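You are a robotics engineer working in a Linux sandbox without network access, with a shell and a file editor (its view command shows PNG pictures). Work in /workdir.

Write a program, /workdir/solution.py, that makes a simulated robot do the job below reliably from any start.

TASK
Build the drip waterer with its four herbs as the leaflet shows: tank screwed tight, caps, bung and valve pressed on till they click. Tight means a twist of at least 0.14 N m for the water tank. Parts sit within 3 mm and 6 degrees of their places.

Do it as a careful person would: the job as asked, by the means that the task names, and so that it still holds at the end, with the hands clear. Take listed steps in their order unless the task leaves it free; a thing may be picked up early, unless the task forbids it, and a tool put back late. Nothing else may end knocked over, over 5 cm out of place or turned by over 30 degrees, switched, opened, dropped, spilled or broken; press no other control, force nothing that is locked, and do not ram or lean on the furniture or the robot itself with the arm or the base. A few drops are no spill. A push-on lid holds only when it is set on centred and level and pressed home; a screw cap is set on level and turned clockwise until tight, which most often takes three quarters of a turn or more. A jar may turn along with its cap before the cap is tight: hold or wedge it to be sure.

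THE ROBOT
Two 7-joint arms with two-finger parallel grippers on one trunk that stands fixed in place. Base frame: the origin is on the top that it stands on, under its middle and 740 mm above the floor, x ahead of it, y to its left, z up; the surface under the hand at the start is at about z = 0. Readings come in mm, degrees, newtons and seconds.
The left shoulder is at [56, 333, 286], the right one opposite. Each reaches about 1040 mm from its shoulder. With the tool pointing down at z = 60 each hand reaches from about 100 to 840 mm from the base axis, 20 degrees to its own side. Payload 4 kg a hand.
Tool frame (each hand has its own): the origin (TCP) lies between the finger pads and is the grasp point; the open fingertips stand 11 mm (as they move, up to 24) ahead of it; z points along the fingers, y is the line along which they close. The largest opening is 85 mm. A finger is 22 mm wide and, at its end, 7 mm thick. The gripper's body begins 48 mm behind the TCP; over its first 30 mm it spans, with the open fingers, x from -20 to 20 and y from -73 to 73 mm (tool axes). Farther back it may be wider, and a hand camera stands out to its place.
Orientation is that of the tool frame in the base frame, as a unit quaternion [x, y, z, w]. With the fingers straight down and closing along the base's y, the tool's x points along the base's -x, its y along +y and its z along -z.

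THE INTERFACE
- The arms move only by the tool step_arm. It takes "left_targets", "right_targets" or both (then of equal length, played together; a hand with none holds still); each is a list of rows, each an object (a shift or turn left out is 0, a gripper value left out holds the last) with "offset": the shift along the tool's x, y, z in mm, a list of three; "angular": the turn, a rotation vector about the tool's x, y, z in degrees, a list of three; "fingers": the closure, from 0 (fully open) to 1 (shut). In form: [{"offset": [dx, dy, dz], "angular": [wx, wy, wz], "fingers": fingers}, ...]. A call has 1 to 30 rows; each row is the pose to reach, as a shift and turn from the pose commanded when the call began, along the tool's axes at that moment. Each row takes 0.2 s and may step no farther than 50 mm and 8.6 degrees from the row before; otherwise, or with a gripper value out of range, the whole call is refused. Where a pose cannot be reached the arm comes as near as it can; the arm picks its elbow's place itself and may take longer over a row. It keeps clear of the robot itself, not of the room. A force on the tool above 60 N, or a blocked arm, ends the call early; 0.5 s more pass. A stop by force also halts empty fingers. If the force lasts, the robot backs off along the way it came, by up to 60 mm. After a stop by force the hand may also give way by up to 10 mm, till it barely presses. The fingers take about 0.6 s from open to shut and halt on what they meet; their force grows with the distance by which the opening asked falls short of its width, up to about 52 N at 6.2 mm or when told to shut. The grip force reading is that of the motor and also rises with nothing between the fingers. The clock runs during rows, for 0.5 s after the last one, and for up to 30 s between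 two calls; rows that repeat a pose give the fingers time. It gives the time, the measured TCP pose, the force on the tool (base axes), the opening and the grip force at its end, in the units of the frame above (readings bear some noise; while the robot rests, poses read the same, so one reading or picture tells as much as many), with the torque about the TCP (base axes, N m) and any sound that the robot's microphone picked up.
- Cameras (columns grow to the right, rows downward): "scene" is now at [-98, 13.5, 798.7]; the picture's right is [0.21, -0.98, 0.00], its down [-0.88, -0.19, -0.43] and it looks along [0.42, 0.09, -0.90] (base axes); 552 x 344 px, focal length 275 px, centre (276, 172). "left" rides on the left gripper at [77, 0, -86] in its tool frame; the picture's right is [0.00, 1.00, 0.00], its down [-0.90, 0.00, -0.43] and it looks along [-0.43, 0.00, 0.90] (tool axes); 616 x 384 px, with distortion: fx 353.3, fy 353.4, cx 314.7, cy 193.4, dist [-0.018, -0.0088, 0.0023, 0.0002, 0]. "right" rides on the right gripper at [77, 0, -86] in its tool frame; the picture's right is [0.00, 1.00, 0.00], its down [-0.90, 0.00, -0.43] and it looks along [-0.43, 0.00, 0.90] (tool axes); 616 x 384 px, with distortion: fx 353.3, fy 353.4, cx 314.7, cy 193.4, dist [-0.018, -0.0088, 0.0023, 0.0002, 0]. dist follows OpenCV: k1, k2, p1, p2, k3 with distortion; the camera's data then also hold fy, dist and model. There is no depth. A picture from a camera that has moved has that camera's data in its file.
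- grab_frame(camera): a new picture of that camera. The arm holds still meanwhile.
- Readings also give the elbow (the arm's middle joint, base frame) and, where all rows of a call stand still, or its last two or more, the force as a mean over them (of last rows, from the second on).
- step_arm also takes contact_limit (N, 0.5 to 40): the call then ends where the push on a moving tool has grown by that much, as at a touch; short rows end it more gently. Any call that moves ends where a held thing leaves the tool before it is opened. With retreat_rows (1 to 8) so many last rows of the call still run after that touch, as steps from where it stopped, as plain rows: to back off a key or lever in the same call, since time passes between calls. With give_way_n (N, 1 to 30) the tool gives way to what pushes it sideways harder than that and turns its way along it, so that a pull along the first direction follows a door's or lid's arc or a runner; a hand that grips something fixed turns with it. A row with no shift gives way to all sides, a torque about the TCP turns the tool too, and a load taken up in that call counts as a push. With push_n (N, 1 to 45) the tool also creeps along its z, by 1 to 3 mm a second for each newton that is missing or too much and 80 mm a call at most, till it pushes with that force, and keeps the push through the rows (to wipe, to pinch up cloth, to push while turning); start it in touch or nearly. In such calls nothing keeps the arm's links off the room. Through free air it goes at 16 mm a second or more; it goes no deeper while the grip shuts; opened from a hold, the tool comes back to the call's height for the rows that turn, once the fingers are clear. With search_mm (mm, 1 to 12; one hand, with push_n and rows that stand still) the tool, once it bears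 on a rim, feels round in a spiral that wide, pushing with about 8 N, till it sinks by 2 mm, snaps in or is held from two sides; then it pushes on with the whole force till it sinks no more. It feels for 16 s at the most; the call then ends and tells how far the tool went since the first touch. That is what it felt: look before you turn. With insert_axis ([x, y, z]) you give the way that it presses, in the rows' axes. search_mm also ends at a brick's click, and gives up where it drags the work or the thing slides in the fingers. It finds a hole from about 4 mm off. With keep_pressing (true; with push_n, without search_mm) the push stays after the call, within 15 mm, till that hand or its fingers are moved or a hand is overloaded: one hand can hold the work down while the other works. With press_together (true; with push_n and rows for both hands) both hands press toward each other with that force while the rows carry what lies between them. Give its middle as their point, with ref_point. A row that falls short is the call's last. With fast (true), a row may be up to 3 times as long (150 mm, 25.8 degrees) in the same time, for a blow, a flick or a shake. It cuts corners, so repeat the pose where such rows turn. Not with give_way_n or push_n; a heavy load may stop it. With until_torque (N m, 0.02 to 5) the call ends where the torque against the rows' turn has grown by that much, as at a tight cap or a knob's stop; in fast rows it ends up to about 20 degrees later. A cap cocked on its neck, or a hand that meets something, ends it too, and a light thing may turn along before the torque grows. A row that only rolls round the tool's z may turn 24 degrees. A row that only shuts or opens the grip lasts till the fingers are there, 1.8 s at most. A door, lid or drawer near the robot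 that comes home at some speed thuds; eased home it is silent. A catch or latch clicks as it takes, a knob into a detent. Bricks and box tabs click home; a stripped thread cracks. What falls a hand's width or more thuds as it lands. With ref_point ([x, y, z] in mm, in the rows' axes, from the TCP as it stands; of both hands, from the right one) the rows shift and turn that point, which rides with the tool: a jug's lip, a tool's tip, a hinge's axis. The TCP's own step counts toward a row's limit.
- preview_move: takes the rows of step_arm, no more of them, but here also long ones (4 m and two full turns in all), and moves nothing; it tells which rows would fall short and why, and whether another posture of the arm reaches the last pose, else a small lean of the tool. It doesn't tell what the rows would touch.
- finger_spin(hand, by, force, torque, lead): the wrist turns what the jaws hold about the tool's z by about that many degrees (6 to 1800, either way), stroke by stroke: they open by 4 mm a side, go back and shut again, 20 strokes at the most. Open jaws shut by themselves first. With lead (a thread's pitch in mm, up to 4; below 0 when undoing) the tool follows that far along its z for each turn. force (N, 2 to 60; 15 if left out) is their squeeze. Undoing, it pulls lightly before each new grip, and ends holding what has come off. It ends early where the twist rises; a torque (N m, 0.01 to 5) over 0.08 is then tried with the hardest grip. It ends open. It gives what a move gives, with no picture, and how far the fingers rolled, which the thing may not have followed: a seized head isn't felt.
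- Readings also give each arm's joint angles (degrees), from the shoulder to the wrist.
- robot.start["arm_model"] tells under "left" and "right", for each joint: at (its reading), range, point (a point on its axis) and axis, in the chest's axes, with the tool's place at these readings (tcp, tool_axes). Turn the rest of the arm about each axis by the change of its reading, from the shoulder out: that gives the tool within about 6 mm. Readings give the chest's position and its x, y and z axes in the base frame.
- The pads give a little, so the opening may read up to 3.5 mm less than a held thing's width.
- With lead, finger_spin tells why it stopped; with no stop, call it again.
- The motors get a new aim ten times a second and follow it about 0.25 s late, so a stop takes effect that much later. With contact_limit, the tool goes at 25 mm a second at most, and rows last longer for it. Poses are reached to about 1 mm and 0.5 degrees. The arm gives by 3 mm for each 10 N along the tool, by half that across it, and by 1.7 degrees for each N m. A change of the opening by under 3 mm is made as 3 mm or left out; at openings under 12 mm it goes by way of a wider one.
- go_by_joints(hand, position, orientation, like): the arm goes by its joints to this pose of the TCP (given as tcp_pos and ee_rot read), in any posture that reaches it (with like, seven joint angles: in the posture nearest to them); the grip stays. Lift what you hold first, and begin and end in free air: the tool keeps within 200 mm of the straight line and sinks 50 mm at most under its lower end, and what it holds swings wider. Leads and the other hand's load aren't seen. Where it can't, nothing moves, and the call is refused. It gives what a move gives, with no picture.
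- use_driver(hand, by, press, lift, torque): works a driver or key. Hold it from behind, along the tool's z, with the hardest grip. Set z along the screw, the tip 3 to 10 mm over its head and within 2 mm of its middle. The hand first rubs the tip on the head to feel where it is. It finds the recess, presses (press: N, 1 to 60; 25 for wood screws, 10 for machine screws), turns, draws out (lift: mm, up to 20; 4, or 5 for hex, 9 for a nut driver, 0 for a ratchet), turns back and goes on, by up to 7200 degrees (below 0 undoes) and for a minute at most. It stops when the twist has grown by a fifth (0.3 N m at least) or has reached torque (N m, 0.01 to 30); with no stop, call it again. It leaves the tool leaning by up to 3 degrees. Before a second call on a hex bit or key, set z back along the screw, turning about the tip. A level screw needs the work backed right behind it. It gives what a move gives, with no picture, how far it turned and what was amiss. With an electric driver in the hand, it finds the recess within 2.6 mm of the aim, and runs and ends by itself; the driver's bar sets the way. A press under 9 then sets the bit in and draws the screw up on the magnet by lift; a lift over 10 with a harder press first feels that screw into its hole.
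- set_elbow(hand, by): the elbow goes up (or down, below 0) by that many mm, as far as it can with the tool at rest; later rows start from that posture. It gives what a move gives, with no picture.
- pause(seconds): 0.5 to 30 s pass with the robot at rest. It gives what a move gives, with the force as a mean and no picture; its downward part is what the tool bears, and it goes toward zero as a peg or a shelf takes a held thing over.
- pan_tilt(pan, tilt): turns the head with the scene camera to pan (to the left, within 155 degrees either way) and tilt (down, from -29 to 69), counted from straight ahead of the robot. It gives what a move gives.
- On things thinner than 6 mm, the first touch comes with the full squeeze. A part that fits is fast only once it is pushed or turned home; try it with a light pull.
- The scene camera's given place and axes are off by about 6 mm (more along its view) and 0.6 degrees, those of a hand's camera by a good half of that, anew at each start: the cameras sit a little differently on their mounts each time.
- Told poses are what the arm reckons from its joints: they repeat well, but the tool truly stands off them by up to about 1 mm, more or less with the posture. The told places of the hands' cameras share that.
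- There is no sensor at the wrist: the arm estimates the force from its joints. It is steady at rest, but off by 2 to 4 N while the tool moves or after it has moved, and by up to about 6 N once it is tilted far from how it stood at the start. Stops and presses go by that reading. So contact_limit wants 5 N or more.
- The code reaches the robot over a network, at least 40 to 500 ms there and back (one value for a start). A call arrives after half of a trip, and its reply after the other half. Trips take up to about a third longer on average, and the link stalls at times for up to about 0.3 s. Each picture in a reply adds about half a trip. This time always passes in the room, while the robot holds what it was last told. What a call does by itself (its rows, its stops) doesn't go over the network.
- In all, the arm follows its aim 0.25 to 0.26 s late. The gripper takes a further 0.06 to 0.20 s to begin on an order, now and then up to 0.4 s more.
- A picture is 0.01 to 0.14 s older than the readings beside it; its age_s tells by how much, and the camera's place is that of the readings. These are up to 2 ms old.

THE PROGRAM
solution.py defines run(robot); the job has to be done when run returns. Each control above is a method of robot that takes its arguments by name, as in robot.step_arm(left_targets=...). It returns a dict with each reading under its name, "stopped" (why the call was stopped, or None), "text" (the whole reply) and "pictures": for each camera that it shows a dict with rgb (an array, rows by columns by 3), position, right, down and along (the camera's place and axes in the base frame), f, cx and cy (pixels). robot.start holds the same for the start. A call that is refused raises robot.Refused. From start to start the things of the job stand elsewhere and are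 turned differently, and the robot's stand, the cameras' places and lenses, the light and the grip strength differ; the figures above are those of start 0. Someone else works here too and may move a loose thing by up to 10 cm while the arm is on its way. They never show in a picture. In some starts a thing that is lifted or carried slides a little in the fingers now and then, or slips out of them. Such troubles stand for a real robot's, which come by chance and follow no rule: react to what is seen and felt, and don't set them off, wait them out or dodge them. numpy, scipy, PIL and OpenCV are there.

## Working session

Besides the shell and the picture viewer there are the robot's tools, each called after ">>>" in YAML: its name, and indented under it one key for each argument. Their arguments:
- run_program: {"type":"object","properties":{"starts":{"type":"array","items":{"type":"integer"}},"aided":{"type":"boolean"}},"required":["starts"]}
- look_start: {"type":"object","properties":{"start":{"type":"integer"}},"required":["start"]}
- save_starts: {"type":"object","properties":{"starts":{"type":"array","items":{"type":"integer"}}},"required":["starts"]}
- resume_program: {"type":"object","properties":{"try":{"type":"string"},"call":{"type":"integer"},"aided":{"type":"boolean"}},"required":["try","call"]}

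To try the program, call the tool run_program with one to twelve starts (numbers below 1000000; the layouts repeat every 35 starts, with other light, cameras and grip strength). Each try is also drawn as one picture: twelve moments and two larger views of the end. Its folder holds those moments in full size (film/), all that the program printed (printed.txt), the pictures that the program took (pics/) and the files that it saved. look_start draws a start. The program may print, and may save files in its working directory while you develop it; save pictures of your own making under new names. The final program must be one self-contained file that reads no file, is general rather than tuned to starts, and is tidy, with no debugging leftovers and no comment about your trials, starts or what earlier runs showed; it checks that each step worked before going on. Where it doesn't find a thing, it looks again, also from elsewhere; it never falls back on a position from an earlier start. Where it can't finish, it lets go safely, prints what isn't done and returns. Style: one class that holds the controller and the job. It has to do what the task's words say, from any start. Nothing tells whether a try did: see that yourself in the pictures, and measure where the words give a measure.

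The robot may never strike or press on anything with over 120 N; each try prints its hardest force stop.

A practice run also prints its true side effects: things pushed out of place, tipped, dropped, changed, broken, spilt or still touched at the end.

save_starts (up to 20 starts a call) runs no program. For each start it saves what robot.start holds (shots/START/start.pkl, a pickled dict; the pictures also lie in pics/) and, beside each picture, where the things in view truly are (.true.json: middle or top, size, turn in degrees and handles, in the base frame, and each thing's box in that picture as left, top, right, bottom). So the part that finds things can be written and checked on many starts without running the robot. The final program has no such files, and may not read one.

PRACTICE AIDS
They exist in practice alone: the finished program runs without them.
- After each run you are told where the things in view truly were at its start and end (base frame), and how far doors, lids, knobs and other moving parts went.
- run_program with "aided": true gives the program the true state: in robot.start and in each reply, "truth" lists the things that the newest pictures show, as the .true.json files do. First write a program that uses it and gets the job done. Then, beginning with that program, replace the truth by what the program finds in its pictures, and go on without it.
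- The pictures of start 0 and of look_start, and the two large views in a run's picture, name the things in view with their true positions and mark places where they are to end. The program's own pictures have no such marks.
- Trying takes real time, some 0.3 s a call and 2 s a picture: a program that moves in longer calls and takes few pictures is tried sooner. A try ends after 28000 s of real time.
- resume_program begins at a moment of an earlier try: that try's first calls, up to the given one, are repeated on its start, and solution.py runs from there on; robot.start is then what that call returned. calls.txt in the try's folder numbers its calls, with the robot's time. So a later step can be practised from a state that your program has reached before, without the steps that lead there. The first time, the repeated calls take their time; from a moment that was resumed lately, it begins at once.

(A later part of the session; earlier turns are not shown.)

```bash
cd /workdir && cat src/d_arm.py
```

```text
class Builder:
    """The controller of both arms, and the job."""

    def __init__(self, robot):
        self.robot = robot
        self.readings = dict(robot.start)
        self.arms = {hand: self.arm_model(hand) for hand in HANDS}
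        self.things = []
        self.held = None
        self.heard = ""
        self.barred = None
        self.random = np.random.default_rng(0)

    # ------------------------------------------------------------------- kinematics

    def arm_model(self, hand):
        model, chest = self.readings["arm_model"][hand], np.array(self.readings["chest position"]) * UP
        axes, tool = unit(np.array(model["axis"], float)), shift(*np.add(model["tcp"], chest))
        tool[:3, :3] = Rotation.from_matrix(np.transpose(model["tool_axes"])).as_matrix()
        arm = Record(hand=hand, at=np.array(model["at"]), axes=axes, points=np.add(model["point"], chest), tool=tool,
                     limits=np.array(model["range"], float), cross=np.array([np.cross(np.eye(3), a) for a in axes]),
                     mount=None, trust=0.0, parked=False)
        arm.limits[1, 0] = -55
        straight, points, axes = (value[0] for value in self.forward(arm, np.zeros((1, 7))))
        arm.straight, arm.signs = straight[:3, :3], np.sign(axes[range(7), [2, 1, 2, 1, 2, 1, 2]])
        arm.shoulder = np.r_[points[0, :2], points[1, 2]]
        arm.lengths = np.diff([points[1, 2], points[3, 2], points[5, 2], straight[2, 3]])
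        arm.column = [lathe([(0, 48), (230, 48)], at=shift(*points[0, :2])),
                      lathe([(200, 70), (340, 70)], at=shift(*points[0, :2]))]
        return arm

    @staticmethod
    def forward(arm, joints):
        """Tool poses, and the joints' points and axes, for rows of joint angles."""
        angles = np.radians(joints - arm.at)[:, :, None, None]
        turns = np.eye(3) + np.sin(angles) * arm.cross + (1 - np.cos(angles)) * (arm.cross @ arm.cross)
        pose, points, axes = np.tile(np.eye(4), (len(joints), 1, 1)), [], []
        for k in range(7):
            points.append(pose[:, :3, :3] @ arm.points[k] + pose[:, :3, 3])
            axes.append(pose[:, :3, :3] @ arm.axes[k])
            pose[:, :3, :3] = pose[:, :3, :3] @ turns[:, k]
            pose[:, :3, 3] = points[k] - pose[:, :3, :3] @ arm.points[k]
        return pose @ arm.tool, np.stack(points, 1), np.stack(axes, 1)

    def follow(self, arm, joints, tools, rounds=5):
        """Moves the joints by the least amount to the tool poses; also tells which get there."""
        for _ in range(rounds):
            now, points, axes = self.forward(arm, joints)
            spin = tools[:, :3, :3] @ now[:, :3, :3].transpose(0, 2, 1)
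            error = np.c_[(tools - now)[:, :3, 3] / 1000, (spin - spin.transpose(0, 2, 1))[:, [2, 0, 1], [1, 2, 0]] / 2]
            slopes = np.concatenate([np.cross(axes, now[:, None, :3, 3] - points) / 1000, axes], 2)
            square = slopes.transpose(0, 2, 1) @ slopes + 1e-5 * np.eye(6)
            step = np.degrees(slopes @ np.linalg.solve(square, error[..., None]))[..., 0]
            joints = joints + step * np.minimum(1, 20 / (np.abs(step).max(1, keepdims=True) + 1e-9))
        spare = np.minimum(joints - arm.limits[:, 0], arm.limits[:, 1] - joints)
        return joints, (np.abs(error).max(1) < 1e-3) & np.all(spare > [6, 4, 6, 2.5, 6, 4, 6], 1) & (joints[:, 3] > 16)

    def postures(self, arm, tools):
        """Joint angles that reach the tool poses, with the elbow swung to many places, and each one's pose."""
        upper, fore, hand = arm.lengths
        reach = tools[:, :3, 3] - hand * tools[:, :3, 2] - arm.shoulder
        bends = ((reach ** 2).sum(1) - upper ** 2 - fore ** 2) / (2 * upper * fore)
        pairs = grid(np.flatnonzero((bends > -0.85) & (bends < 0.97)), np.arange(-90, 91, 18))
        index, swing = pairs[:, 0], np.radians(pairs[:, 1:])
        bend, out = np.arccos(bends[index, None]), unit(reach[index])
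        high = unit(UP - out * out[:, 2:])
        high = np.cos(swing) * high + np.sin(swing) * np.cross(out, high)
        lift = np.arctan2(fore * np.sin(bend), upper + fore * np.cos(bend))
        frames = [np.stack([np.sin(a) * out - np.cos(a) * high, np.cross(high, out),
                            np.cos(a) * out + np.sin(a) * high], 2) for a in (lift, lift - bend)]
        wrist = frames[1].transpose(0, 2, 1) @ tools[index, :3, :3] @ arm.straight.T
        seeds = np.vstack([np.c_[a, bend, b] for a in zyz(frames[0]) for b in zyz(wrist)])
        index = np.tile(index, 4)
        joints, good = self.follow(arm, (np.degrees(seeds) * arm.signs + 180) % 360 - 180, tools[index], 4)
        return joints[good], index[good]

    # --------------------------------------------------------------------- readings

    def joints(self, arm):
        return np.array(self.readings[arm.hand + "_joint angles"], float)

    def tool(self, arm):
        pose = shift(*self.readings[arm.hand + "_tcp_pos"])
        pose[:3, :3] = Rotation.from_quat(self.readings[arm.hand + "_ee_rot"]).as_matrix()
        return pose

    def opening(self, arm):
        return float(np.clip(self.readings[arm.hand + "_opening"], 0, 85))

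    def other(self, arm):
        return self.arms[HANDS[arm.hand == HANDS[0]]]

    # ------------------------------------------------------------------- free space

    def links(self, arm, joints):
        """The upper arm and the forearm."""
        points = self.forward(arm, joints[None])[1][0]
        pieces = []
        for start, end, radius in ((points[1], points[3], 68), (points[3], points[5], 62)):
            at = shift(*start) @ turn(*angle(UP, end - start) * unit(np.cross(UP, end - start)))
            pieces.append(lathe([(-50, radius), (np.linalg.norm(end - start) + 50, radius)], at=at, sides=8))
        return pieces

    def solids(self, arm=None, without=(), seeing=False, now=True):
        """What is in the way of an arm or a camera: now, or else once the other arm is parked."""
        placed = [(thing.pose, piece) for thing in self.things
                  if not any(thing is skipped for skipped in without) and thing.state != ("unseen" if seeing else "held")
                  for piece in SHAPES[thing.kind].pieces]
        placed += [(np.eye(4), piece) for piece in (MAST if seeing else MAST + HEAD_ROOM)]
        for each in self.arms.values():
            placed += [(np.eye(4), piece) for piece in each.column]
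            if seeing or each is not arm:
                placed += [(np.eye(4), piece) for piece in self.links(each, self.joints(each) if now else PARKED)]
            if seeing or (now and each is not arm):
                body = HAND_BODY[:1] if each is arm else HAND_BODY
                placed += [(self.tool(each), piece) for piece in body + fingers(self.opening(each))]
        return gather(placed)

    @staticmethod
    def hand_balls(opening, cargo=None):
        """Balls that fill the hand and what it carries, a (kind, pose in the tool) pair."""
        centres, radii = balls(fingers(opening) + HAND_BODY)
        if cargo is None:
            return centres, radii
        inner, sizes = balls(SHAPES[cargo[0]].pieces)
        return np.vstack([centres, apply(cargo[1], inner)]), np.r_[radii, sizes]

    @staticmethod
    def hand_gaps(tools, hand, solids):
        """Room between the hand, at each tool pose, and each of the solids near it."""
        centres, radii = hand
        size = (np.linalg.norm(centres + 110 * UP, axis=1) + radii).max()
        near = (gaps(apply(tools, -110 * UP[None]), np.array([size]), solids) < 40).any(0)
        near[0] = True
        return gaps(apply(tools, centres), radii, Record(**{key: part[near] for key, part in vars(solids).items()}))

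    def arm_gaps(self, arm, joints, solids):
        """The least room between the links and the solids, or between the hand and its own upper arm."""
        tools, points, _ = self.forward(arm, joints)
        shoulder, elbow, wrist = points[:, 1, None], points[:, 3, None], points[:, 5, None]
        upper = shoulder + np.array([0.45, 0.65, 0.85, 1])[:, None] * (elbow - shoulder)
        fore = elbow + np.array([0.2, 0.4, 0.6, 0.8, 1])[:, None] * (wrist - elbow)
        room = gaps(np.concatenate([upper, fore], 1), np.array([55, 55, 68, 74, 66, 52, 50, 58, 64.0]), solids).min(1)
        hand = apply(tools, np.array([[0, 0, -10], [0, 0, -80], [55, 0, -120], [0, 0, -190.0]]))
        own = np.linalg.norm(hand[:, :, None] - upper[:, None], axis=3).min((1, 2)) - 125
        return np.minimum(room, own)

    def options(self, arm, starts, ends, hands, solids, near=0.5):
        """Postures for straight moves from the start poses to the end poses, with their costs in seconds.

        hands: the hand's balls on the way and at the end.
        """
        steps = [(starts, hands[0], 8.0), (0.6 * starts + 0.4 * ends, hands[0], near),
                 (0.25 * starts + 0.75 * ends, hands[0], near), (ends, hands[0], near), (ends, hands[1], near)]
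        alive, cost = np.arange(len(starts)), np.zeros(len(starts))
        for tools, hand, least in steps[::-1]:
            if len(alive):
                room = self.hand_gaps(tools[alive], hand, solids)
                cost[alive] += 2 * np.exp(-np.maximum(room[:, 1:], 0) / 6).sum(1)
                alive = alive[room.min(1) > least]
        first, index = self.postures(arm, starts[alive])
        index = alive[index]
        last, good = self.follow(arm, first, ends[index], 4)
        first, last, index = first[good], last[good], index[good]
        if not len(index):
            return None
        room = np.minimum(self.arm_gaps(arm, first, solids), self.arm_gaps(arm, last, solids))
        spare = np.minimum(*(np.minimum(q - arm.limits[:, 0], arm.limits[:, 1] - q) for q in (first, last)))
        cost = (cost[index] + 20 * np.exp(-room / 25) + (8 * np.exp(-spare / [12, 6, 12, 3, 12, 6, 12])).sum(1)
                + np.exp(-np.minimum(np.abs(first), np.abs(last))[:, [1, 5]] / 10) @ [4, 12]
                + np.abs(last - first).max(1) / 8)
        good = room > 12
        return Record(joints=first[good], index=index[good], cost=cost[good]) if good.any() else None

    @staticmethod
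    def duration(a, b):
        return cdist(np.atleast_2d(a), np.atleast_2d(b), "chebyshev") / 20

    def route(self, arm, goal):
        """Joint angles to pass on a free way from here to the goal, or None."""
        solids = self.solids(arm)
        cargo = (self.held.thing.kind, self.held.grip) if self.held and self.held.arm is arm else None
        hand = self.hand_balls(self.opening(arm), cargo)

        def room(joints):
            tools = self.forward(arm, joints)[0]
            free = np.minimum(self.hand_gaps(tools, hand, solids).min(1), self.arm_gaps(arm, joints, solids))
            return np.minimum(free, tools[:, 0, 3] - self.one("bench").pose[0, 3] - BAY[0, 0]) if cargo else free

        def passable(a, b):
            tcp = self.forward(arm, np.linspace(a, b, 9))[0][:, :3, 3]
            length = max(np.linalg.norm(np.diff(tcp, axis=0), axis=1).sum(), 4 * np.abs(b - a).max())
            joints = np.linspace(a, b, 3 + int(length / 14))
            from_ends = np.abs(joints[:, None] - ends).max(2)
            needed = np.minimum(16, (at_ends - 1 + 0.7 * from_ends).min(1))
            return all(np.all(room(joints[k::3]) > needed[k::3]) for k in (1, 0, 2))

        ends = np.array([self.joints(arm), goal])
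        at_ends, tools, nodes, raised = room(ends), self.forward(arm, ends)[0], [ends], ends
        for height in (50, 110, 180, 260):
            raised, good = self.follow(arm, raised, shift(z=height) @ tools, 6)
            nodes.append(raised[good])
        nodes, verdicts = np.vstack(nodes), {}
        for scatter in (0, 10, 20, 30, 45, 15, 60):
            if scatter:
                share = np.clip(self.random.uniform(-0.4, 1.4, (80, 1)), 0, 1)
                extra = ends[0] + share * (ends[1] - ends[0]) + self.random.normal(0, scatter, (80, 7))
                extra = np.clip(extra, arm.limits[:, 0] + 10, arm.limits[:, 1] - 10)
                nodes = np.vstack([nodes, extra[room(extra) > 30][:24]])
            times = self.duration(nodes, nodes) + cdist(nodes, nodes) / 200 + 1
            for (a, b), verdict in verdicts.items():
                times[a, b] = times[b, a] = times[a, b] * verdict
            for _ in range(40):
                before = dijkstra(times, indices=0, return_predecessors=True)[1]
                if before[1] < 0:
                    break
                path = [1]
                while path[0]:
                    path.insert(0, before[path[0]])
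                for a, b in zip(path, path[1:]):
                    if (a, b) not in verdicts:
                        verdicts[a, b] = passable(nodes[a], nodes[b])
                    if not verdicts[a, b]:
                        times[a, b] = times[b, a] = 0
                        break
                else:
                    return nodes[path[1:]]
        return None

    # ----------------------------------------------------------------------- motion

    def command(self, name, **arguments):
        """Calls the robot, keeps the readings and notices when a held part has gone."""
        reply = getattr(self.robot, name)(**arguments)
        self.readings.update(reply)
        self.heard += reply.get("heard") or ""
        if self.held:
            arm, thing = self.held.arm, self.held.thing
            thing.pose = self.tool(arm) @ self.held.grip
            if self.opening(arm) < self.held.width - 3.4:
                self.forget(thing)
                self.held = None
                raise RuntimeError(f"the {thing.kind} slipped out of the fingers")
        return reply

    def glide(self, arm, *goals, pace=30.0, opening=None, **limits):
        """Moves the tool straight to each pose in turn, by up to pace mm a row."""
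        moves = [np.zeros(6)]
        for goal in goals:
            move = untwist(inverse(self.tool(arm)) @ goal)
            way = move - moves[-1]
            count = int(max(np.linalg.norm(way[:3]) / pace, np.linalg.norm(way[3:]) / 6)) + 1
            moves += list(np.linspace(moves[-1], move, count + 1)[1:])
        grip = {} if opening is None else {"fingers": float(np.clip(1 - opening / 85, 0, 1))}
        rows = [{"offset": list(move[:3]), "angular": list(move[3:]), **grip} for move in moves[1:]]
        return self.command("step_arm", **{arm.hand + "_targets": rows}, **limits)

    def set_fingers(self, arm, opening):
        rows = [{"fingers": float(np.clip(1 - opening / 85, 0, 1))}] * 2
        return self.command("step_arm", **{arm.hand + "_targets": rows})

    def swing(self, arm, goal, stride=140):
        """Moves straight in the joints, in short pieces, as only their ends are sure to lie on that line."""
        start = self.joints(arm)
        tcp = self.forward(arm, np.linspace(start, goal, 11))[0][:, :3, 3]
        length = np.linalg.norm(np.diff(tcp, axis=0), axis=1).sum() / (2 if tcp[:, 2].min() > 400 else 1)
        count = int(max(length, 2 * np.abs(goal - start).max()) / stride) + 1
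        for joints in np.linspace(start, goal, count + 1)[1:]:
            tool = self.forward(arm, joints[None])[0][0]
            try:
                reply = self.command("go_by_joints", hand=arm.hand, position=list(tool[:3, 3]), like=list(joints),
                                     orientation=list(Rotation.from_matrix(tool[:3, :3]).as_quat()))
            except self.robot.Refused as refusal:
                if stride < 30:
                    raise RuntimeError(f"a move was refused: {refusal}") from refusal
                self.swing(arm, joints, stride / 2.5)
            else:
                wanted, reached = self.forward(arm, np.array([joints, self.joints(arm)]))[1]
                if reply["stopped"] or np.abs(wanted - reached).max() > 60:
                    raise RuntimeError(f"a move fell short: {reply['stopped']}")

    def travel(self, arm, choices):
        """Goes to the cheapest of the postures that has a free way to it; tells which, or None."""
        goals, costs = choices.joints, choices.cost.copy()
        for _ in range(4):
            best = np.argmin(costs)
            if np.isinf(costs[best]):
                break
            way = self.route(arm, goals[best])
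            if way is not None:
                for joints in way:
                    self.swing(arm, joints)
                return best
            costs[np.abs(goals - goals[best]).max(1) < 35] = np.inf
        return None

    def park(self, arm):
        """Raises the arm over its own shoulder, where it is out of the other's way."""
        goals = np.array([PARKED + [pan, 0, 0, 0, 0, 0, roll] for pan in (0, -15, 15) for roll in range(-135, 136, 45)])
        room = self.hand_gaps(self.forward(arm, goals)[0], self.hand_balls(85), self.solids(arm)).min(1)
        costs = np.where(room > 20, np.abs(goals - self.joints(arm))[:, 6] / 20 + np.abs(goals[:, 0]), np.inf)
        arm.parked = self.travel(arm, Record(joints=goals, cost=costs)) is not None

    def handover(self, arm):
        """What it costs to work with this arm next."""
        return 12 * (not self.other(arm).parked)

    def engage(self, arm):
        """Makes an arm the working one, with the other parked."""
        if not self.other(arm).parked:
            self.park(self.other(arm))
        arm.parked = False
```

```bash
cd /workdir && cat src/e_look.py src/f_find.py
```

```text
    # ---------------------------------------------------------------------- looking

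    def one(self, kind):
        found = [thing for thing in self.things if thing.kind == kind]
        return min(found, key=lambda thing: thing.state == "loose", default=None)

    def add(self, kind, pose, state):
        self.things.append(Record(kind=kind, pose=pose, state=state, parent=None, range=1000.0, quality=1.0,
                                  misses=dict.fromkeys(HANDS, 0)))
        return self.things[-1]

    def forget(self, *gone):
        self.things = [thing for thing in self.things if not any(thing is each for each in gone)]

    def picture(self, arm=None):
        """A new picture from a hand's camera, or else from the head's."""
        name = arm.hand if arm else "scene"
        shot = self.robot.grab_frame(camera=name)["pictures"][name]
        camera = shift(*shot["position"])
        camera[:3, :3] = Rotation.from_matrix(np.c_[shot["right"], shot["down"], shot["along"]]).as_matrix()
        rgb = cv2.GaussianBlur(shot["rgb"].astype(np.float32), (0, 0), 0.6)
        view = Record(arm=arm, camera=camera, rgb=rgb, logs=np.log(rgb + 8),
                      focal=np.array([shot["f"], shot.get("fy", shot["f"])]), centre=np.array([shot["cx"], shot["cy"]]),
                      distortion=np.array(shot.get("dist", np.zeros(5)), float))
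        if arm:
            self.calibrate(view)
        return view

    def calibrate(self, view):
        """Corrects a hand camera's place by where the open fingers show in its pictures."""
        arm, tool = view.arm, self.tool(view.arm)
        if arm.mount is None:
            arm.mount = inverse(tool) @ view.camera
        if arm.trust < 0.93 and self.opening(arm) > 84.5:
            fit = align(view, gather([(np.eye(4), MAST[0])]), "open hand", tool, [3, 3, 3, 0, 0, 0.3], tool, reach=7)
            if fit.support > max(0.6, arm.trust):
                arm.mount, arm.trust = inverse(fit.pose) @ view.camera, fit.support
        view.camera = tool @ arm.mount

    def find_bench(self):
        """Finds the bench's far right corner, where the wood ends against the walls."""
        pitch, depth = 5, 800
        xs, ys = np.arange(-450, 1100, pitch), np.arange(-1500, 600, pitch)
        close = (np.abs(xs - 200) < 250)[:, None] & (np.abs(ys) < 420)
        wood = np.zeros((len(xs), len(ys)))
        pan = self.readings["head pan, tilt"][0]
        for aim in (pan - 35, pan):
            self.command("pan_tilt", pan=aim, tilt=62)
            view = self.picture()
            shown = from_above(view, open_pixels(view, self.solids(seeing=True)).astype(np.float32), xs, ys, 0) > 0.9
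            warmth = from_above(view, view.logs[..., 0] - view.logs[..., 1], xs, ys, 0)
            usual = np.percentile(warmth[shown & close], 60) if (shown & close).any() else 0.3
            wood += shown * np.clip(warmth - usual + 0.055, -0.04, 0.04)
        total = np.cumsum(np.cumsum(wood[:, ::-1], 1)[:, ::-1], 0)
        inside = total[depth // pitch:] - total[:-depth // pitch]
        row, column = np.unravel_index(np.argmax(inside), inside.shape)
        self.add("bench", shift(xs[row] + depth, ys[column]), "fixed")

    def viewpoints(self, arm, target, distances, avoid, now):
        """Postures in which the arm's camera shows the target well."""
        cameras = np.array([shift(*target) @ turn(z=bearing) @ turn(y=lean) @ shift(z=distance) @ turn(z=yaw - bearing)
                            @ turn(x=172) for distance in distances for lean in (0, 20, 38)
                            for bearing in (range(0, 360, 60) if lean else [0]) for yaw in range(0, 360, 45)])
        tools, rays = cameras @ inverse(CAMERA), cameras[:, :3, 3] - target
        blocking = self.solids(arm, self.of_state("unseen") + [self.one("base")], now=now)
        sight = gaps(target + np.linspace(0.2, 1, 14)[:, None] * rays[:, None], np.zeros(14), blocking).min(1)
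        keep = (tools[:, 2, 2] < -0.5) & (tools[:, 0, 3] > -40) & (sight > min(8, sight.max() - 1))
        tools, rays, hand = tools[keep], rays[keep], self.hand_balls(85)
        found = self.options(arm, tools, tools, (hand, hand), self.solids(arm, now=now), near=15)
        if found:
            extra = angle(rays, UP) / 8 + np.maximum(0, 150 - tools[:, 2, 3]) / 2
            for tool in avoid:
                extra += np.maximum(0, 100 - angle(tools[:, :3, 1], tool[:3, 1])) / 4
            found.cost += extra[found.index] + self.duration(self.joints(arm), found.joints)[0]
        return found

    def look_at(self, target, distances, arm=None, avoid=()):
        """Takes a picture of a point with the arm that does it best, not from the tool poses to avoid."""
        target = np.array(target, float)
        arms = [arm]
        if arm is None:
            costs = [(self.viewpoints(each, target, distances, avoid, False), each) for each in self.arms.values()]
            costs = [(found.cost.min() + self.handover(each), each) for found, each in costs if found]
            arms = [each for _, each in sorted(costs, key=lambda pair: pair[0])]
        for each in arms:
            self.engage(each)
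            found = self.viewpoints(each, target, distances, avoid, True)
            if found and self.travel(each, found) is not None:
                return self.picture(each)
        return None

    def sweep(self, cells, centre, distances, radius=190):
        """Yields pictures until every cell of the bench top has been in one, or can't be seen."""
        while len(cells):
            crowd = (cdist(cells, cells) < radius).sum(1)
            target = cells[np.argmax(crowd - np.linalg.norm(cells - centre, axis=1) / 12)]
            view = self.look_at(target, distances)
            done = np.linalg.norm(cells - target, axis=1) < 45
            if view:
                eye, solids = view.camera[:3, 3], self.solids(view.arm, self.of_state("loose"), seeing=True)
                done |= (framed(view, project(view, cells), 30) & ~hidden(eye, cells + 20 * UP, solids, pad=12)
                         & (angle(eye - cells, UP) < 45))
                yield view
            cells = cells[~done]

    def of_state(self, *states):
        return [thing for thing in self.things if thing.state in states]

    def bay_cells(self, pitch=40):
        """Points all over the free bench top between the right wall and the neighbouring kit."""
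        cells = grid(*(np.arange(low + pitch / 2, high, pitch) for low, high in BAY.T), [0.0])
        cells = apply(self.one("bench").pose, cells)
        solids = self.solids(without=self.of_state("unseen", "loose"), now=False)
        return cells[gaps(cells[:, None] + 22 * UP, np.zeros(1), solids).min(1) > 15]

    # ---------------------------------------------------------------------- finding

    def update(self, thing, pose):
        """Gives a thing a new pose; what sits on it goes along."""
        for child in self.things:
            if child.parent is thing:
                self.update(child, pose @ inverse(thing.pose) @ child.pose)
        thing.pose = pose

    def fit(self, view, thing, spread, frame=None, reach=3.0):
        return align(view, self.solids(view.arm, [thing], seeing=True), thing.kind, thing.pose, spread, frame, reach)

    def colours(self, view, past):
        """The evidence in a picture, where it shows this kit's bay past the given things."""
        solids = self.solids(view.arm, past, seeing=True)
        return evidence(view, open_pixels(view, solids, self.one("bench").pose))

    def find_fixture(self, kind, guess, distances, slack, swivel, past):
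        """Finds a large thing within slack mm and swivel degrees of a guessed pose, looking past known things."""
        best, tools = None, []
        for _ in range(3):
            view = self.look_at(guess[:3, 3], distances, avoid=tools)
            if view:
                tools.append(self.tool(view.arm))
                maps, pose = self.colours(view, past), guess
                for room, turns in ((slack, range(-swivel, swivel + 1, 3)), (15, np.arange(-2, 2.1, 0.5))):
                    found = match(view, maps, kind, [pose @ turn(z=by) for by in turns], room, size=160)
                    pose = found.pose
                found.view = view
                best = found if best is None or found.quality > best.quality else best
                if found.quality > 0.5 and found.shown > 0.8:
                    break
        if best is None or best.quality < 0.25:
            raise RuntimeError(f"the {kind} wasn't found")
        return best

    def find_base(self, centre):
        """Sweeps the bench outward from a point till the base shows, and gives its pose but for quarter turns."""
        for view in self.sweep(self.bay_cells(), centre, (520, 600)):
            maps = self.colours(view, self.of_state("loose"))
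            for place in blobs(view, maps, "base", "plate")[:2]:
                found = recognise(view, maps, "base", *place[:2], 70)
                if found.shown > 0.7 and found.quality > 0.5:
                    return found.pose
        raise RuntimeError("the base wasn't found")

    def measure_base(self):
        """Measures the base from close by, and tells its sides apart by the drain hole."""
        base, tools, holes = self.one("base"), [], np.zeros(4)
        for _ in range(4):
            view = self.look_at(base.pose[:3, 3] + 25 * UP, (280, 340), avoid=tools)
            if view:
                tools.append(self.tool(view.arm))
                fit = self.fit(view, base, [8, 8, 0, 0, 0, 3], reach=12)
                if fit.support > 0.45:
                    base.pose, solids = fit.pose, self.solids(view.arm, [base], seeing=True)
                    turns = [base.pose @ turn(z=by) for by in (0, 90, 180, 270)]
                    holes += [hollow(view, solids, pose @ DRAIN @ shift(z=28.5), 5.9) for pose in turns]
                    if np.diff(np.sort(holes))[-1] > 0.25:
                        base.pose = turns[np.argmax(holes)]
                        return
        raise RuntimeError("the base's drain wasn't found")

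    def find_rack(self, guess):
        """Finds the rack, and with it the post that stands in it."""
        found = self.find_fixture("rack", guess, (400, 480), 110, 9, [self.one("rack")])
        rack = self.one("rack") or self.add("rack", found.pose, "fixed")
        self.update(rack, found.pose)
        if not self.one("post"):
            self.add("post", rack.pose @ POST_IN_RACK, "loose").parent = rack
        self.update(rack, self.fit(found.view, rack, [3, 3, 0, 0, 0, 1], reach=4).pose)

    def spot(self, view):
        """Brings the list of loose parts up to date with a picture; the closer and fuller view counts."""
        known = [thing for thing in self.of_state("loose") if SHAPES[thing.kind].count]
        maps, eye = self.colours(view, known), view.camera[:3, 3]
        known = [thing for thing in known if framed(view, project(view, middle(thing.kind, thing.pose)[None]), 0)[0]]
        for thing in known:
            thing.shown = match(view, maps, thing.kind, [thing.pose], 0).shown
        for found in sightings(view, maps, [(thing.kind, middle(thing.kind, thing.pose)) for thing in known]):
            body = gather([(found.pose, piece) for piece in SHAPES[found.kind].pieces])
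            there = [thing for thing in self.of_state("loose") if SHAPES[thing.kind].count
                     and gaps(middle(thing.kind, thing.pose)[None, None], np.zeros(1), body).min() < 8]
            distance = np.linalg.norm(middle(found.kind, found.pose) - eye) / found.shown ** 3
            for thing in there:
                thing.shown = 0
            if all(distance / found.quality < 1.2 * thing.range / thing.quality for thing in there):
                same = next((thing for thing in there if thing.kind == found.kind), None)
                same = same or self.add(found.kind, found.pose, "loose")
                same.pose, same.range, same.quality = same_turn(same, found.pose), distance, found.quality
                self.forget(*(thing for thing in there if thing is not same))
        self.forget(*(thing for thing in known if thing.shown > 0.8
                      and np.linalg.norm(thing.pose[:3, 3] - eye) < max(330, 0.9 * thing.range)))

    def loose(self, kind):
        return [thing for thing in self.of_state("loose") if thing.kind == kind]

    def search(self, kind, centre):
        """Sweeps the bench outward from a point till a part of this kind shows."""
        for distances in ((400, 480), (330, 380)):
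            for view in self.sweep(self.bay_cells(), centre, distances):
                self.spot(view)
                if self.loose(kind):
                    return
        raise RuntimeError(f"no {kind} was found")

    def survey(self):
        """Finds the bench, what stands on it and all parts, keeping above whatever isn't seen yet."""
        self.find_bench()
        bench = self.one("bench")
        tall, low = (self.add(kind, bench.pose, "unseen") for kind in ("tall things", "low things"))
        for arm in self.arms.values():
            self.glide(arm, shift(z=max(0, 370 - self.tool(arm)[2, 3])) @ self.tool(arm), opening=85)
        leaflet = self.find_fixture("leaflet", bench.pose @ LEAFLET_ON_BENCH, (540, 620), 110, 9, []).pose
        self.add("leaflet", leaflet, "fixed")
        self.forget(tall)
        self.find_rack(bench.pose @ RACK_ON_BENCH)
        low.pose = shift(z=-80) @ bench.pose
        self.add("base", self.find_base(leaflet[:3, 3] - [240, 30, 0]), "fixed")
        self.measure_base()
        for view in self.sweep(self.bay_cells(), self.one("base").pose[:3, 3], (430, 520)):
            self.spot(view)
        self.forget(low)

    def confirm(self, view, thing):
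        """Measures a loose part from close by; tells whether it is still there."""
        self.spot(view)
        if not any(thing is each for each in self.things):
            return False
        round_ = not SHAPES[thing.kind].square and abs(thing.pose[2, 2]) > 0.9
        fit = self.fit(view, thing, [1.5, 1.5, 0, 0, 0, 0.3] if thing.parent else [3, 3, 0, 0, 0, 4 * (not round_)],
                       reach=4)
        if fit.support > 0.3:
            thing.pose = fit.pose
        elif thing.parent:
            self.find_rack(thing.parent.pose)
        else:
            self.forget(thing)
        return fit.support > 0.3
```

```bash
cd /workdir && cat src/g_handle.py && cat dev2.py ed.py lg.sh
```

```text
    # --------------------------------------------------------------------- handling

    def descents(self, arm, width, ends, rise, solids, slant=False):
        """Postures for coming down to any of the tool poses round a part, with the opening to use."""
        found = None
        for opening, extra in ((width + 15, 0), (width + 7, 6)):
            hands = self.hand_balls(opening), self.hand_balls(width)
            more = self.options(arm, withdrawn(ends, rise, slant), ends, hands, solids)
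            if more:
                more.cost, more.opening = more.cost + extra, np.full(len(more.cost), opening)
                found = join([found, more])
            if found and found.cost.min() < 6:
                break
        return found

    def plan(self, arm, kind, pose, goal, solids, seated):
        """Ways for an arm to pick a part up such that it can then set it down at the goal."""
        form, slants, ways = SHAPES[kind], [], []
        for lean, roll in itertools.product([0] if seated and kind == "tank" else range(-165, 181, 15), (0, 15, 30)):
            froms, tos = spun(kind, pose, lean, roll), spun(kind, goal, lean)
            if len(froms) and len(tos):
                tilt = max(angle((poses[0] @ pointing(0, lean))[:3, 2], -UP) for poses in (froms, tos))
                if tilt < angle(pose[:3, 2], goal[:3, 2]) + (47 if seated else 65):
                    slants.append((tilt / 3 + roll, lean, froms, tos))
        for grasp in form.grasps[:1 if seated else None]:
            for cost, lean, froms, tos in sorted(slants, key=lambda each: each[0]):
                if any(way.cost.min() < cost + 8 for way in ways):
                    break
                floors = [above_bench(froms[0]), (UP, form.reach) if seated else above_bench(tos[0])]
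                grip, share = hold(kind, grasp, lean, floors)
                picks = share > 0.3 and self.descents(arm, grasp[2], froms @ grip, HOVER, solids, kind != "post")
                places = picks and self.descents(arm, grasp[2], tos @ grip, 50, solids)
                if places:
                    onward = (self.duration(picks.joints, places.joints) + places.cost).min(1)
                    picks.cost += cost + onward + 25 * (1 - share)
                    picks.spins, picks.grips = inverse(pose) @ froms[picks.index], np.tile(grip, (len(onward), 1, 1))
                    picks.widths = np.full(len(onward), grasp[2])
                    ways.append(picks)
            if ways:
                break
        return join(ways)

    def reach(self, arm, ways):
        if not ways:
            return None
        ways.cost += self.duration(self.joints(arm), ways.joints)[0]
        return self.travel(arm, ways)

    def pick(self, arm, thing, goal, seated):
        """Looks at a part from close by and lifts it; tells whether it is then in the hand."""
        self.engage(arm)
        ways = self.plan(arm, thing.kind, thing.pose, goal, self.solids(arm, [thing]), seated)
        if ways:
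            ways.cost += 5 * thing.misses[arm.hand] * self.random.random(len(ways.cost))
        best = self.reach(arm, ways)
        thing.misses[arm.hand] += PATIENCE if best is None else 1
        if best is None:
            return False
        width = ways.widths[best]
        if self.opening(arm) < width + 25:
            self.set_fingers(arm, 85)
        hover, view = self.tool(arm), self.picture(arm)
        if not self.confirm(view, thing):
            return False
        end = thing.pose @ ways.spins[best] @ ways.grips[best]
        high, lower, low = (withdrawn(end, HOVER - way, thing.kind != "post") for way in (0, 10, 20))
        off = untwist(inverse(hover) @ high)
        room = self.hand_gaps(end[None], self.hand_balls(ways.opening[best]), self.solids(arm, [thing]))
        if np.linalg.norm(off[:3]) > 20 or np.linalg.norm(off[3:]) > 12 or room.min() < -0.5:
            return False
        self.glide(arm, lower, low, opening=ways.opening[best])
        if not self.glide(arm, end, pace=15, contact_limit=8)["stopped"] or self.tool(arm)[2, 3] < end[2, 3] + 1.5:
            self.set_fingers(arm, width - SHAPES[thing.kind].squeeze)
            if abs(self.opening(arm) - width + 0.5) < 2.2:
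                rest = untwist(inverse(self.tool(arm)) @ end) * [1, 0, 1, 0, 1, 0]
                self.held = Record(arm=arm, thing=thing, width=width, grip=twist(rest) @ inverse(ways.grips[best]))
                thing.state, thing.parent = "held", None
            else:
                self.set_fingers(arm, ways.opening[best])
        self.glide(arm, high, pace=15)
        return bool(self.held)

    def carry(self, goal, rise, across=np.zeros(3)):
        """Brings the held part to rise above the goal, best with the jaws square to across; tells the part's
        turn there and how far to open."""
        arm, thing, grip = self.held.arm, self.held.thing, self.held.grip
        poses = spun(thing.kind, goal, np.degrees(np.arctan2(grip[2, 0], -grip[2, 2])))
        ways = self.descents(arm, self.held.width, poses @ inverse(grip), rise, self.solids(arm))
        if ways:
            ways.cost += 20 * np.abs(poses[ways.index, :3, 1] @ across)
        best = self.reach(arm, ways)
        return None if best is None else (inverse(goal) @ poses[ways.index[best]], ways.opening[best])

    def fit_held(self, view, grip, spread):
        """Fits the held part, starting from a pose in the tool."""
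        tool, thing = self.tool(self.held.arm), self.held.thing
        thing.pose = tool @ grip
        return self.fit(view, thing, spread, tool @ shift(z=fingertip(self.held.width) - 12))

    def measure_held(self, view):
        """Measures how the part lies in the fingers; it counts as slid only if that fits clearly better."""
        held, tool = self.held, self.tool(self.held.arm)
        stayed = self.fit_held(view, held.grip, [0.8, 0.8, 0.5, 0.3, 1, 0.3])
        slid = max((self.fit_held(view, shift(x, 0, z) @ held.grip, [3, 0.8, 3, 0.3, 2.5, 0.3])
                    for x, z in ((0, 0), (0, 4), (0, 8), (0, -4), (4, 0), (-4, 0), (8, 0), (-8, 0))),
                   key=lambda fit: fit.support)
        best = slid if slid.support > stayed.support + 0.15 else stayed
        if best.support > 0.35:
            held.grip = inverse(tool) @ best.pose
        held.thing.pose = tool @ held.grip

    def let_go(self, opening, state, rise):
        arm, thing = self.held.arm, self.held.thing
        self.held, thing.state = None, state
        self.set_fingers(arm, opening)
        self.glide(arm, shift(z=rise) @ self.tool(arm), pace=12)

    def put_down(self, goals):
        """Sets the held part on the bench, at the first of the goals that it can be brought to."""
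        arm, thing = self.held.arm, self.held.thing
        for goal in goals:
            there = self.carry(goal, 50)
            if there:
                self.measure_held(self.picture(arm))
                end = goal @ there[0] @ inverse(self.held.grip)
                self.glide(arm, shift(z=10) @ end, shift(z=-1) @ end, pace=10, contact_limit=5)
                thing.pose = goal
                self.let_go(there[1], "loose", HOVER)
                return
        raise RuntimeError(f"there is no place to put the {thing.kind} down")
"""dev harness: logs estimates against truth, saves states for resuming"""
from main import *
import main, pickle, os, sys, time, traceback
from rec import Rec
np.set_printoptions(precision=1,suppress=True,linewidth=220)
NAMES={'waterer base':'base','square post':'post','pipe cross':'cross','potted herb':'herb','dripper':'dripper','tank strainer':'strainer','tank lid':'lid','dripper cap':'cap','water tank':'tank','drain bung':'bung','air valve':'valve'}
def truth_list(r):
    T=r.get('truth') or []
    return T['things'] if isinstance(T,dict) else T
class Dev(Builder):
    truth={}
    def picture(s,arm=None):
        v=Builder.picture(s,arm); s.truth={'truth':s.robot.last.get('truth')}; v.n=s.robot.n; return v
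    def true(s,kind,near):
        T=[t for t in truth_list(s.truth) if NAMES.get(t['name'])==kind]
        return min(T,key=lambda t:np.linalg.norm(np.array(t['centre'])-near)) if T else None
    def fit(s,view,thing,spread,frame=None,reach=3.0):
        f=Builder.fit(s,view,thing,spread,frame,reach); who=sys._getframe(1).f_code.co_name
        c=middle(thing.kind,f.pose); t=s.true(thing.kind,c)
        pickle.dump(Record(n=view.n,who=who,kind=thing.kind,state=thing.state,pose=thing.pose,spread=spread,frame=frame,reach=reach,fit=f,solids=s.solids(view.arm,[thing],seeing=True),camera=view.camera,hand=view.arm.hand,tool=s.tool(view.arm),opening=s.opening(view.arm),true=t),FF); FF.flush()
        if who!='fit_held' or spread[0]<1: print(f'  [{view.n}] {who} {thing.kind} sup {f.support:.2f} n {f.count} ch',f.change,'at',c,'err',t and (c-t['centre']),t and (t['yaw'],t['tilt']))
        return f
    def measure_held(s,view):
        g=s.held.grip; r=Builder.measure_held(s,view); th=s.held.thing; c=middle(th.kind,th.pose); t=s.true(th.kind,c)
        print(f'  [{view.n}] held {th.kind} slide',untwist(s.held.grip@inverse(g)),'err',t and (c-t['centre']),t and t['tilt']); return r
    def note(s,text):
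        r=s.readings; h=(s.held.arm.hand if s.held else s.lasthand); print('   ',text,'| t',r['time_s'],h,r[h+'_tcp_pos'],'F',r[h+'_wrist_force'],'M',r[h+'_moment'],'o',r[h+'_opening'])
    def pick(s,arm,thing,goal,seated):
        print('  pick',arm.hand,thing.kind,middle(thing.kind,thing.pose),'seated' if seated else ('to',goal[:3,3],goal[:3,2])); r=Builder.pick(s,arm,thing,goal,seated)
        print('   picked',r,'o',s.opening(arm),'tilt %.0f'%angle(s.tool(arm)[:3,2],-UP)); return r
    def find_bench(b):
        Builder.find_bench(b); b.command('pan_tilt',pan=0,tilt=-29); b.robot.grab_frame(camera='scene')
    def search(b,kind,centre):
        b.searches=getattr(b,'searches',0)+1; print('  search',kind,centre)
        try: Builder.search(b,kind,centre)
        except RuntimeError as e: raise KeyError(str(e))
    def survey(b):
        Builder.survey(b); print('things',[(t.kind,round(float(t.quality),2)) for t in b.things if t.quality<0.6],len(b.things),'bench',b.one('bench').pose[:2,3]-b.one('post').pose[:2,3])
    def shove(s,arm,t,st,way): print(f'  nudge {t.kind} {arm.hand} {middle(t.kind,t.pose)[:2].round()} by {way[:2].round()} tool {st[:3,2].round(1)}'); return Builder.shove(s,arm,t,st,way)
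    def engage(s,arm):
        s.lasthand=arm.hand; return Builder.engage(s,arm)
    def install(s,step):
        n=next(k for k,x in enumerate(STEPS) if x is step)
        print('==',n,step.kind,'call',s.robot.n,'t',s.readings['time_s'],'cpu %.0f'%time.process_time())
        if not os.path.exists(f'state{n}.pkl'):
            d={k:v for k,v in vars(s).items() if k not in('robot','truth')}; d['readings']={k:v for k,v in s.readings.items() if k!='pictures'}
            pickle.dump((d,s.robot.n),open(f'state{n}.pkl','wb'))
        s.reached=n; return Builder.install(s,step)
def run(robot,resume=None,last=99):
    global FF
    FF=open('fits.pkl','wb'); out=sys.stdout; sys.stdout=open('log.txt','w',buffering=1); ok=False; b=Dev.__new__(Dev); b.reached=-1; err=''
    try:
        if resume:
            d,n=pickle.load(open(f'/workdir/runs/{resume[0]}/state{resume[1]}.pkl','rb')); b.barred=None; vars(b).update(d); [vars(t).setdefault('misses',dict.fromkeys(HANDS,0)) for t in b.things]; b.robot=Rec(robot); b.robot.n=b.robot.n0=n; first=resume[1]
            pickle.dump(n,open('first_call.pkl','wb'))
        else:
            b.__init__(Rec(robot)); first=0
        ok=b.work(STEPS[first:last])
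    except Exception as e:
        traceback.print_exc(file=sys.stdout); err=repr(e)[:200]
    sys.stdout=out; print('ok' if ok else 'FAILED',b.reached,err,'t',b.readings['time_s'],'cpu %.0f'%time.process_time())
def sub(path, old, new):
    path='/workdir/'+path; s=open(path).read(); assert s.count(old)==1,(path,old,s.count(old)); open(path,'w').write(s.replace(old,new))
def between(path, a, b, new):
    path='/workdir/'+path; s=open(path).read(); i=s.index(a); j=s.index(b,i) if b else len(s); open(path,'w').write(s[:i]+new+s[j:])
#!/bin/bash
# lg.sh run from to
awk -v a="$2" -v b="$3" '/^== /{n=$2} n>=a&&n<=b' runs/$1/log.txt | grep -v "the force on the tool changed by as much" | sed -E 's/ M \[[^]]*\]//; s/  +/ /g; s/\[ /[/g' | cut -c1-${4:-150}
```

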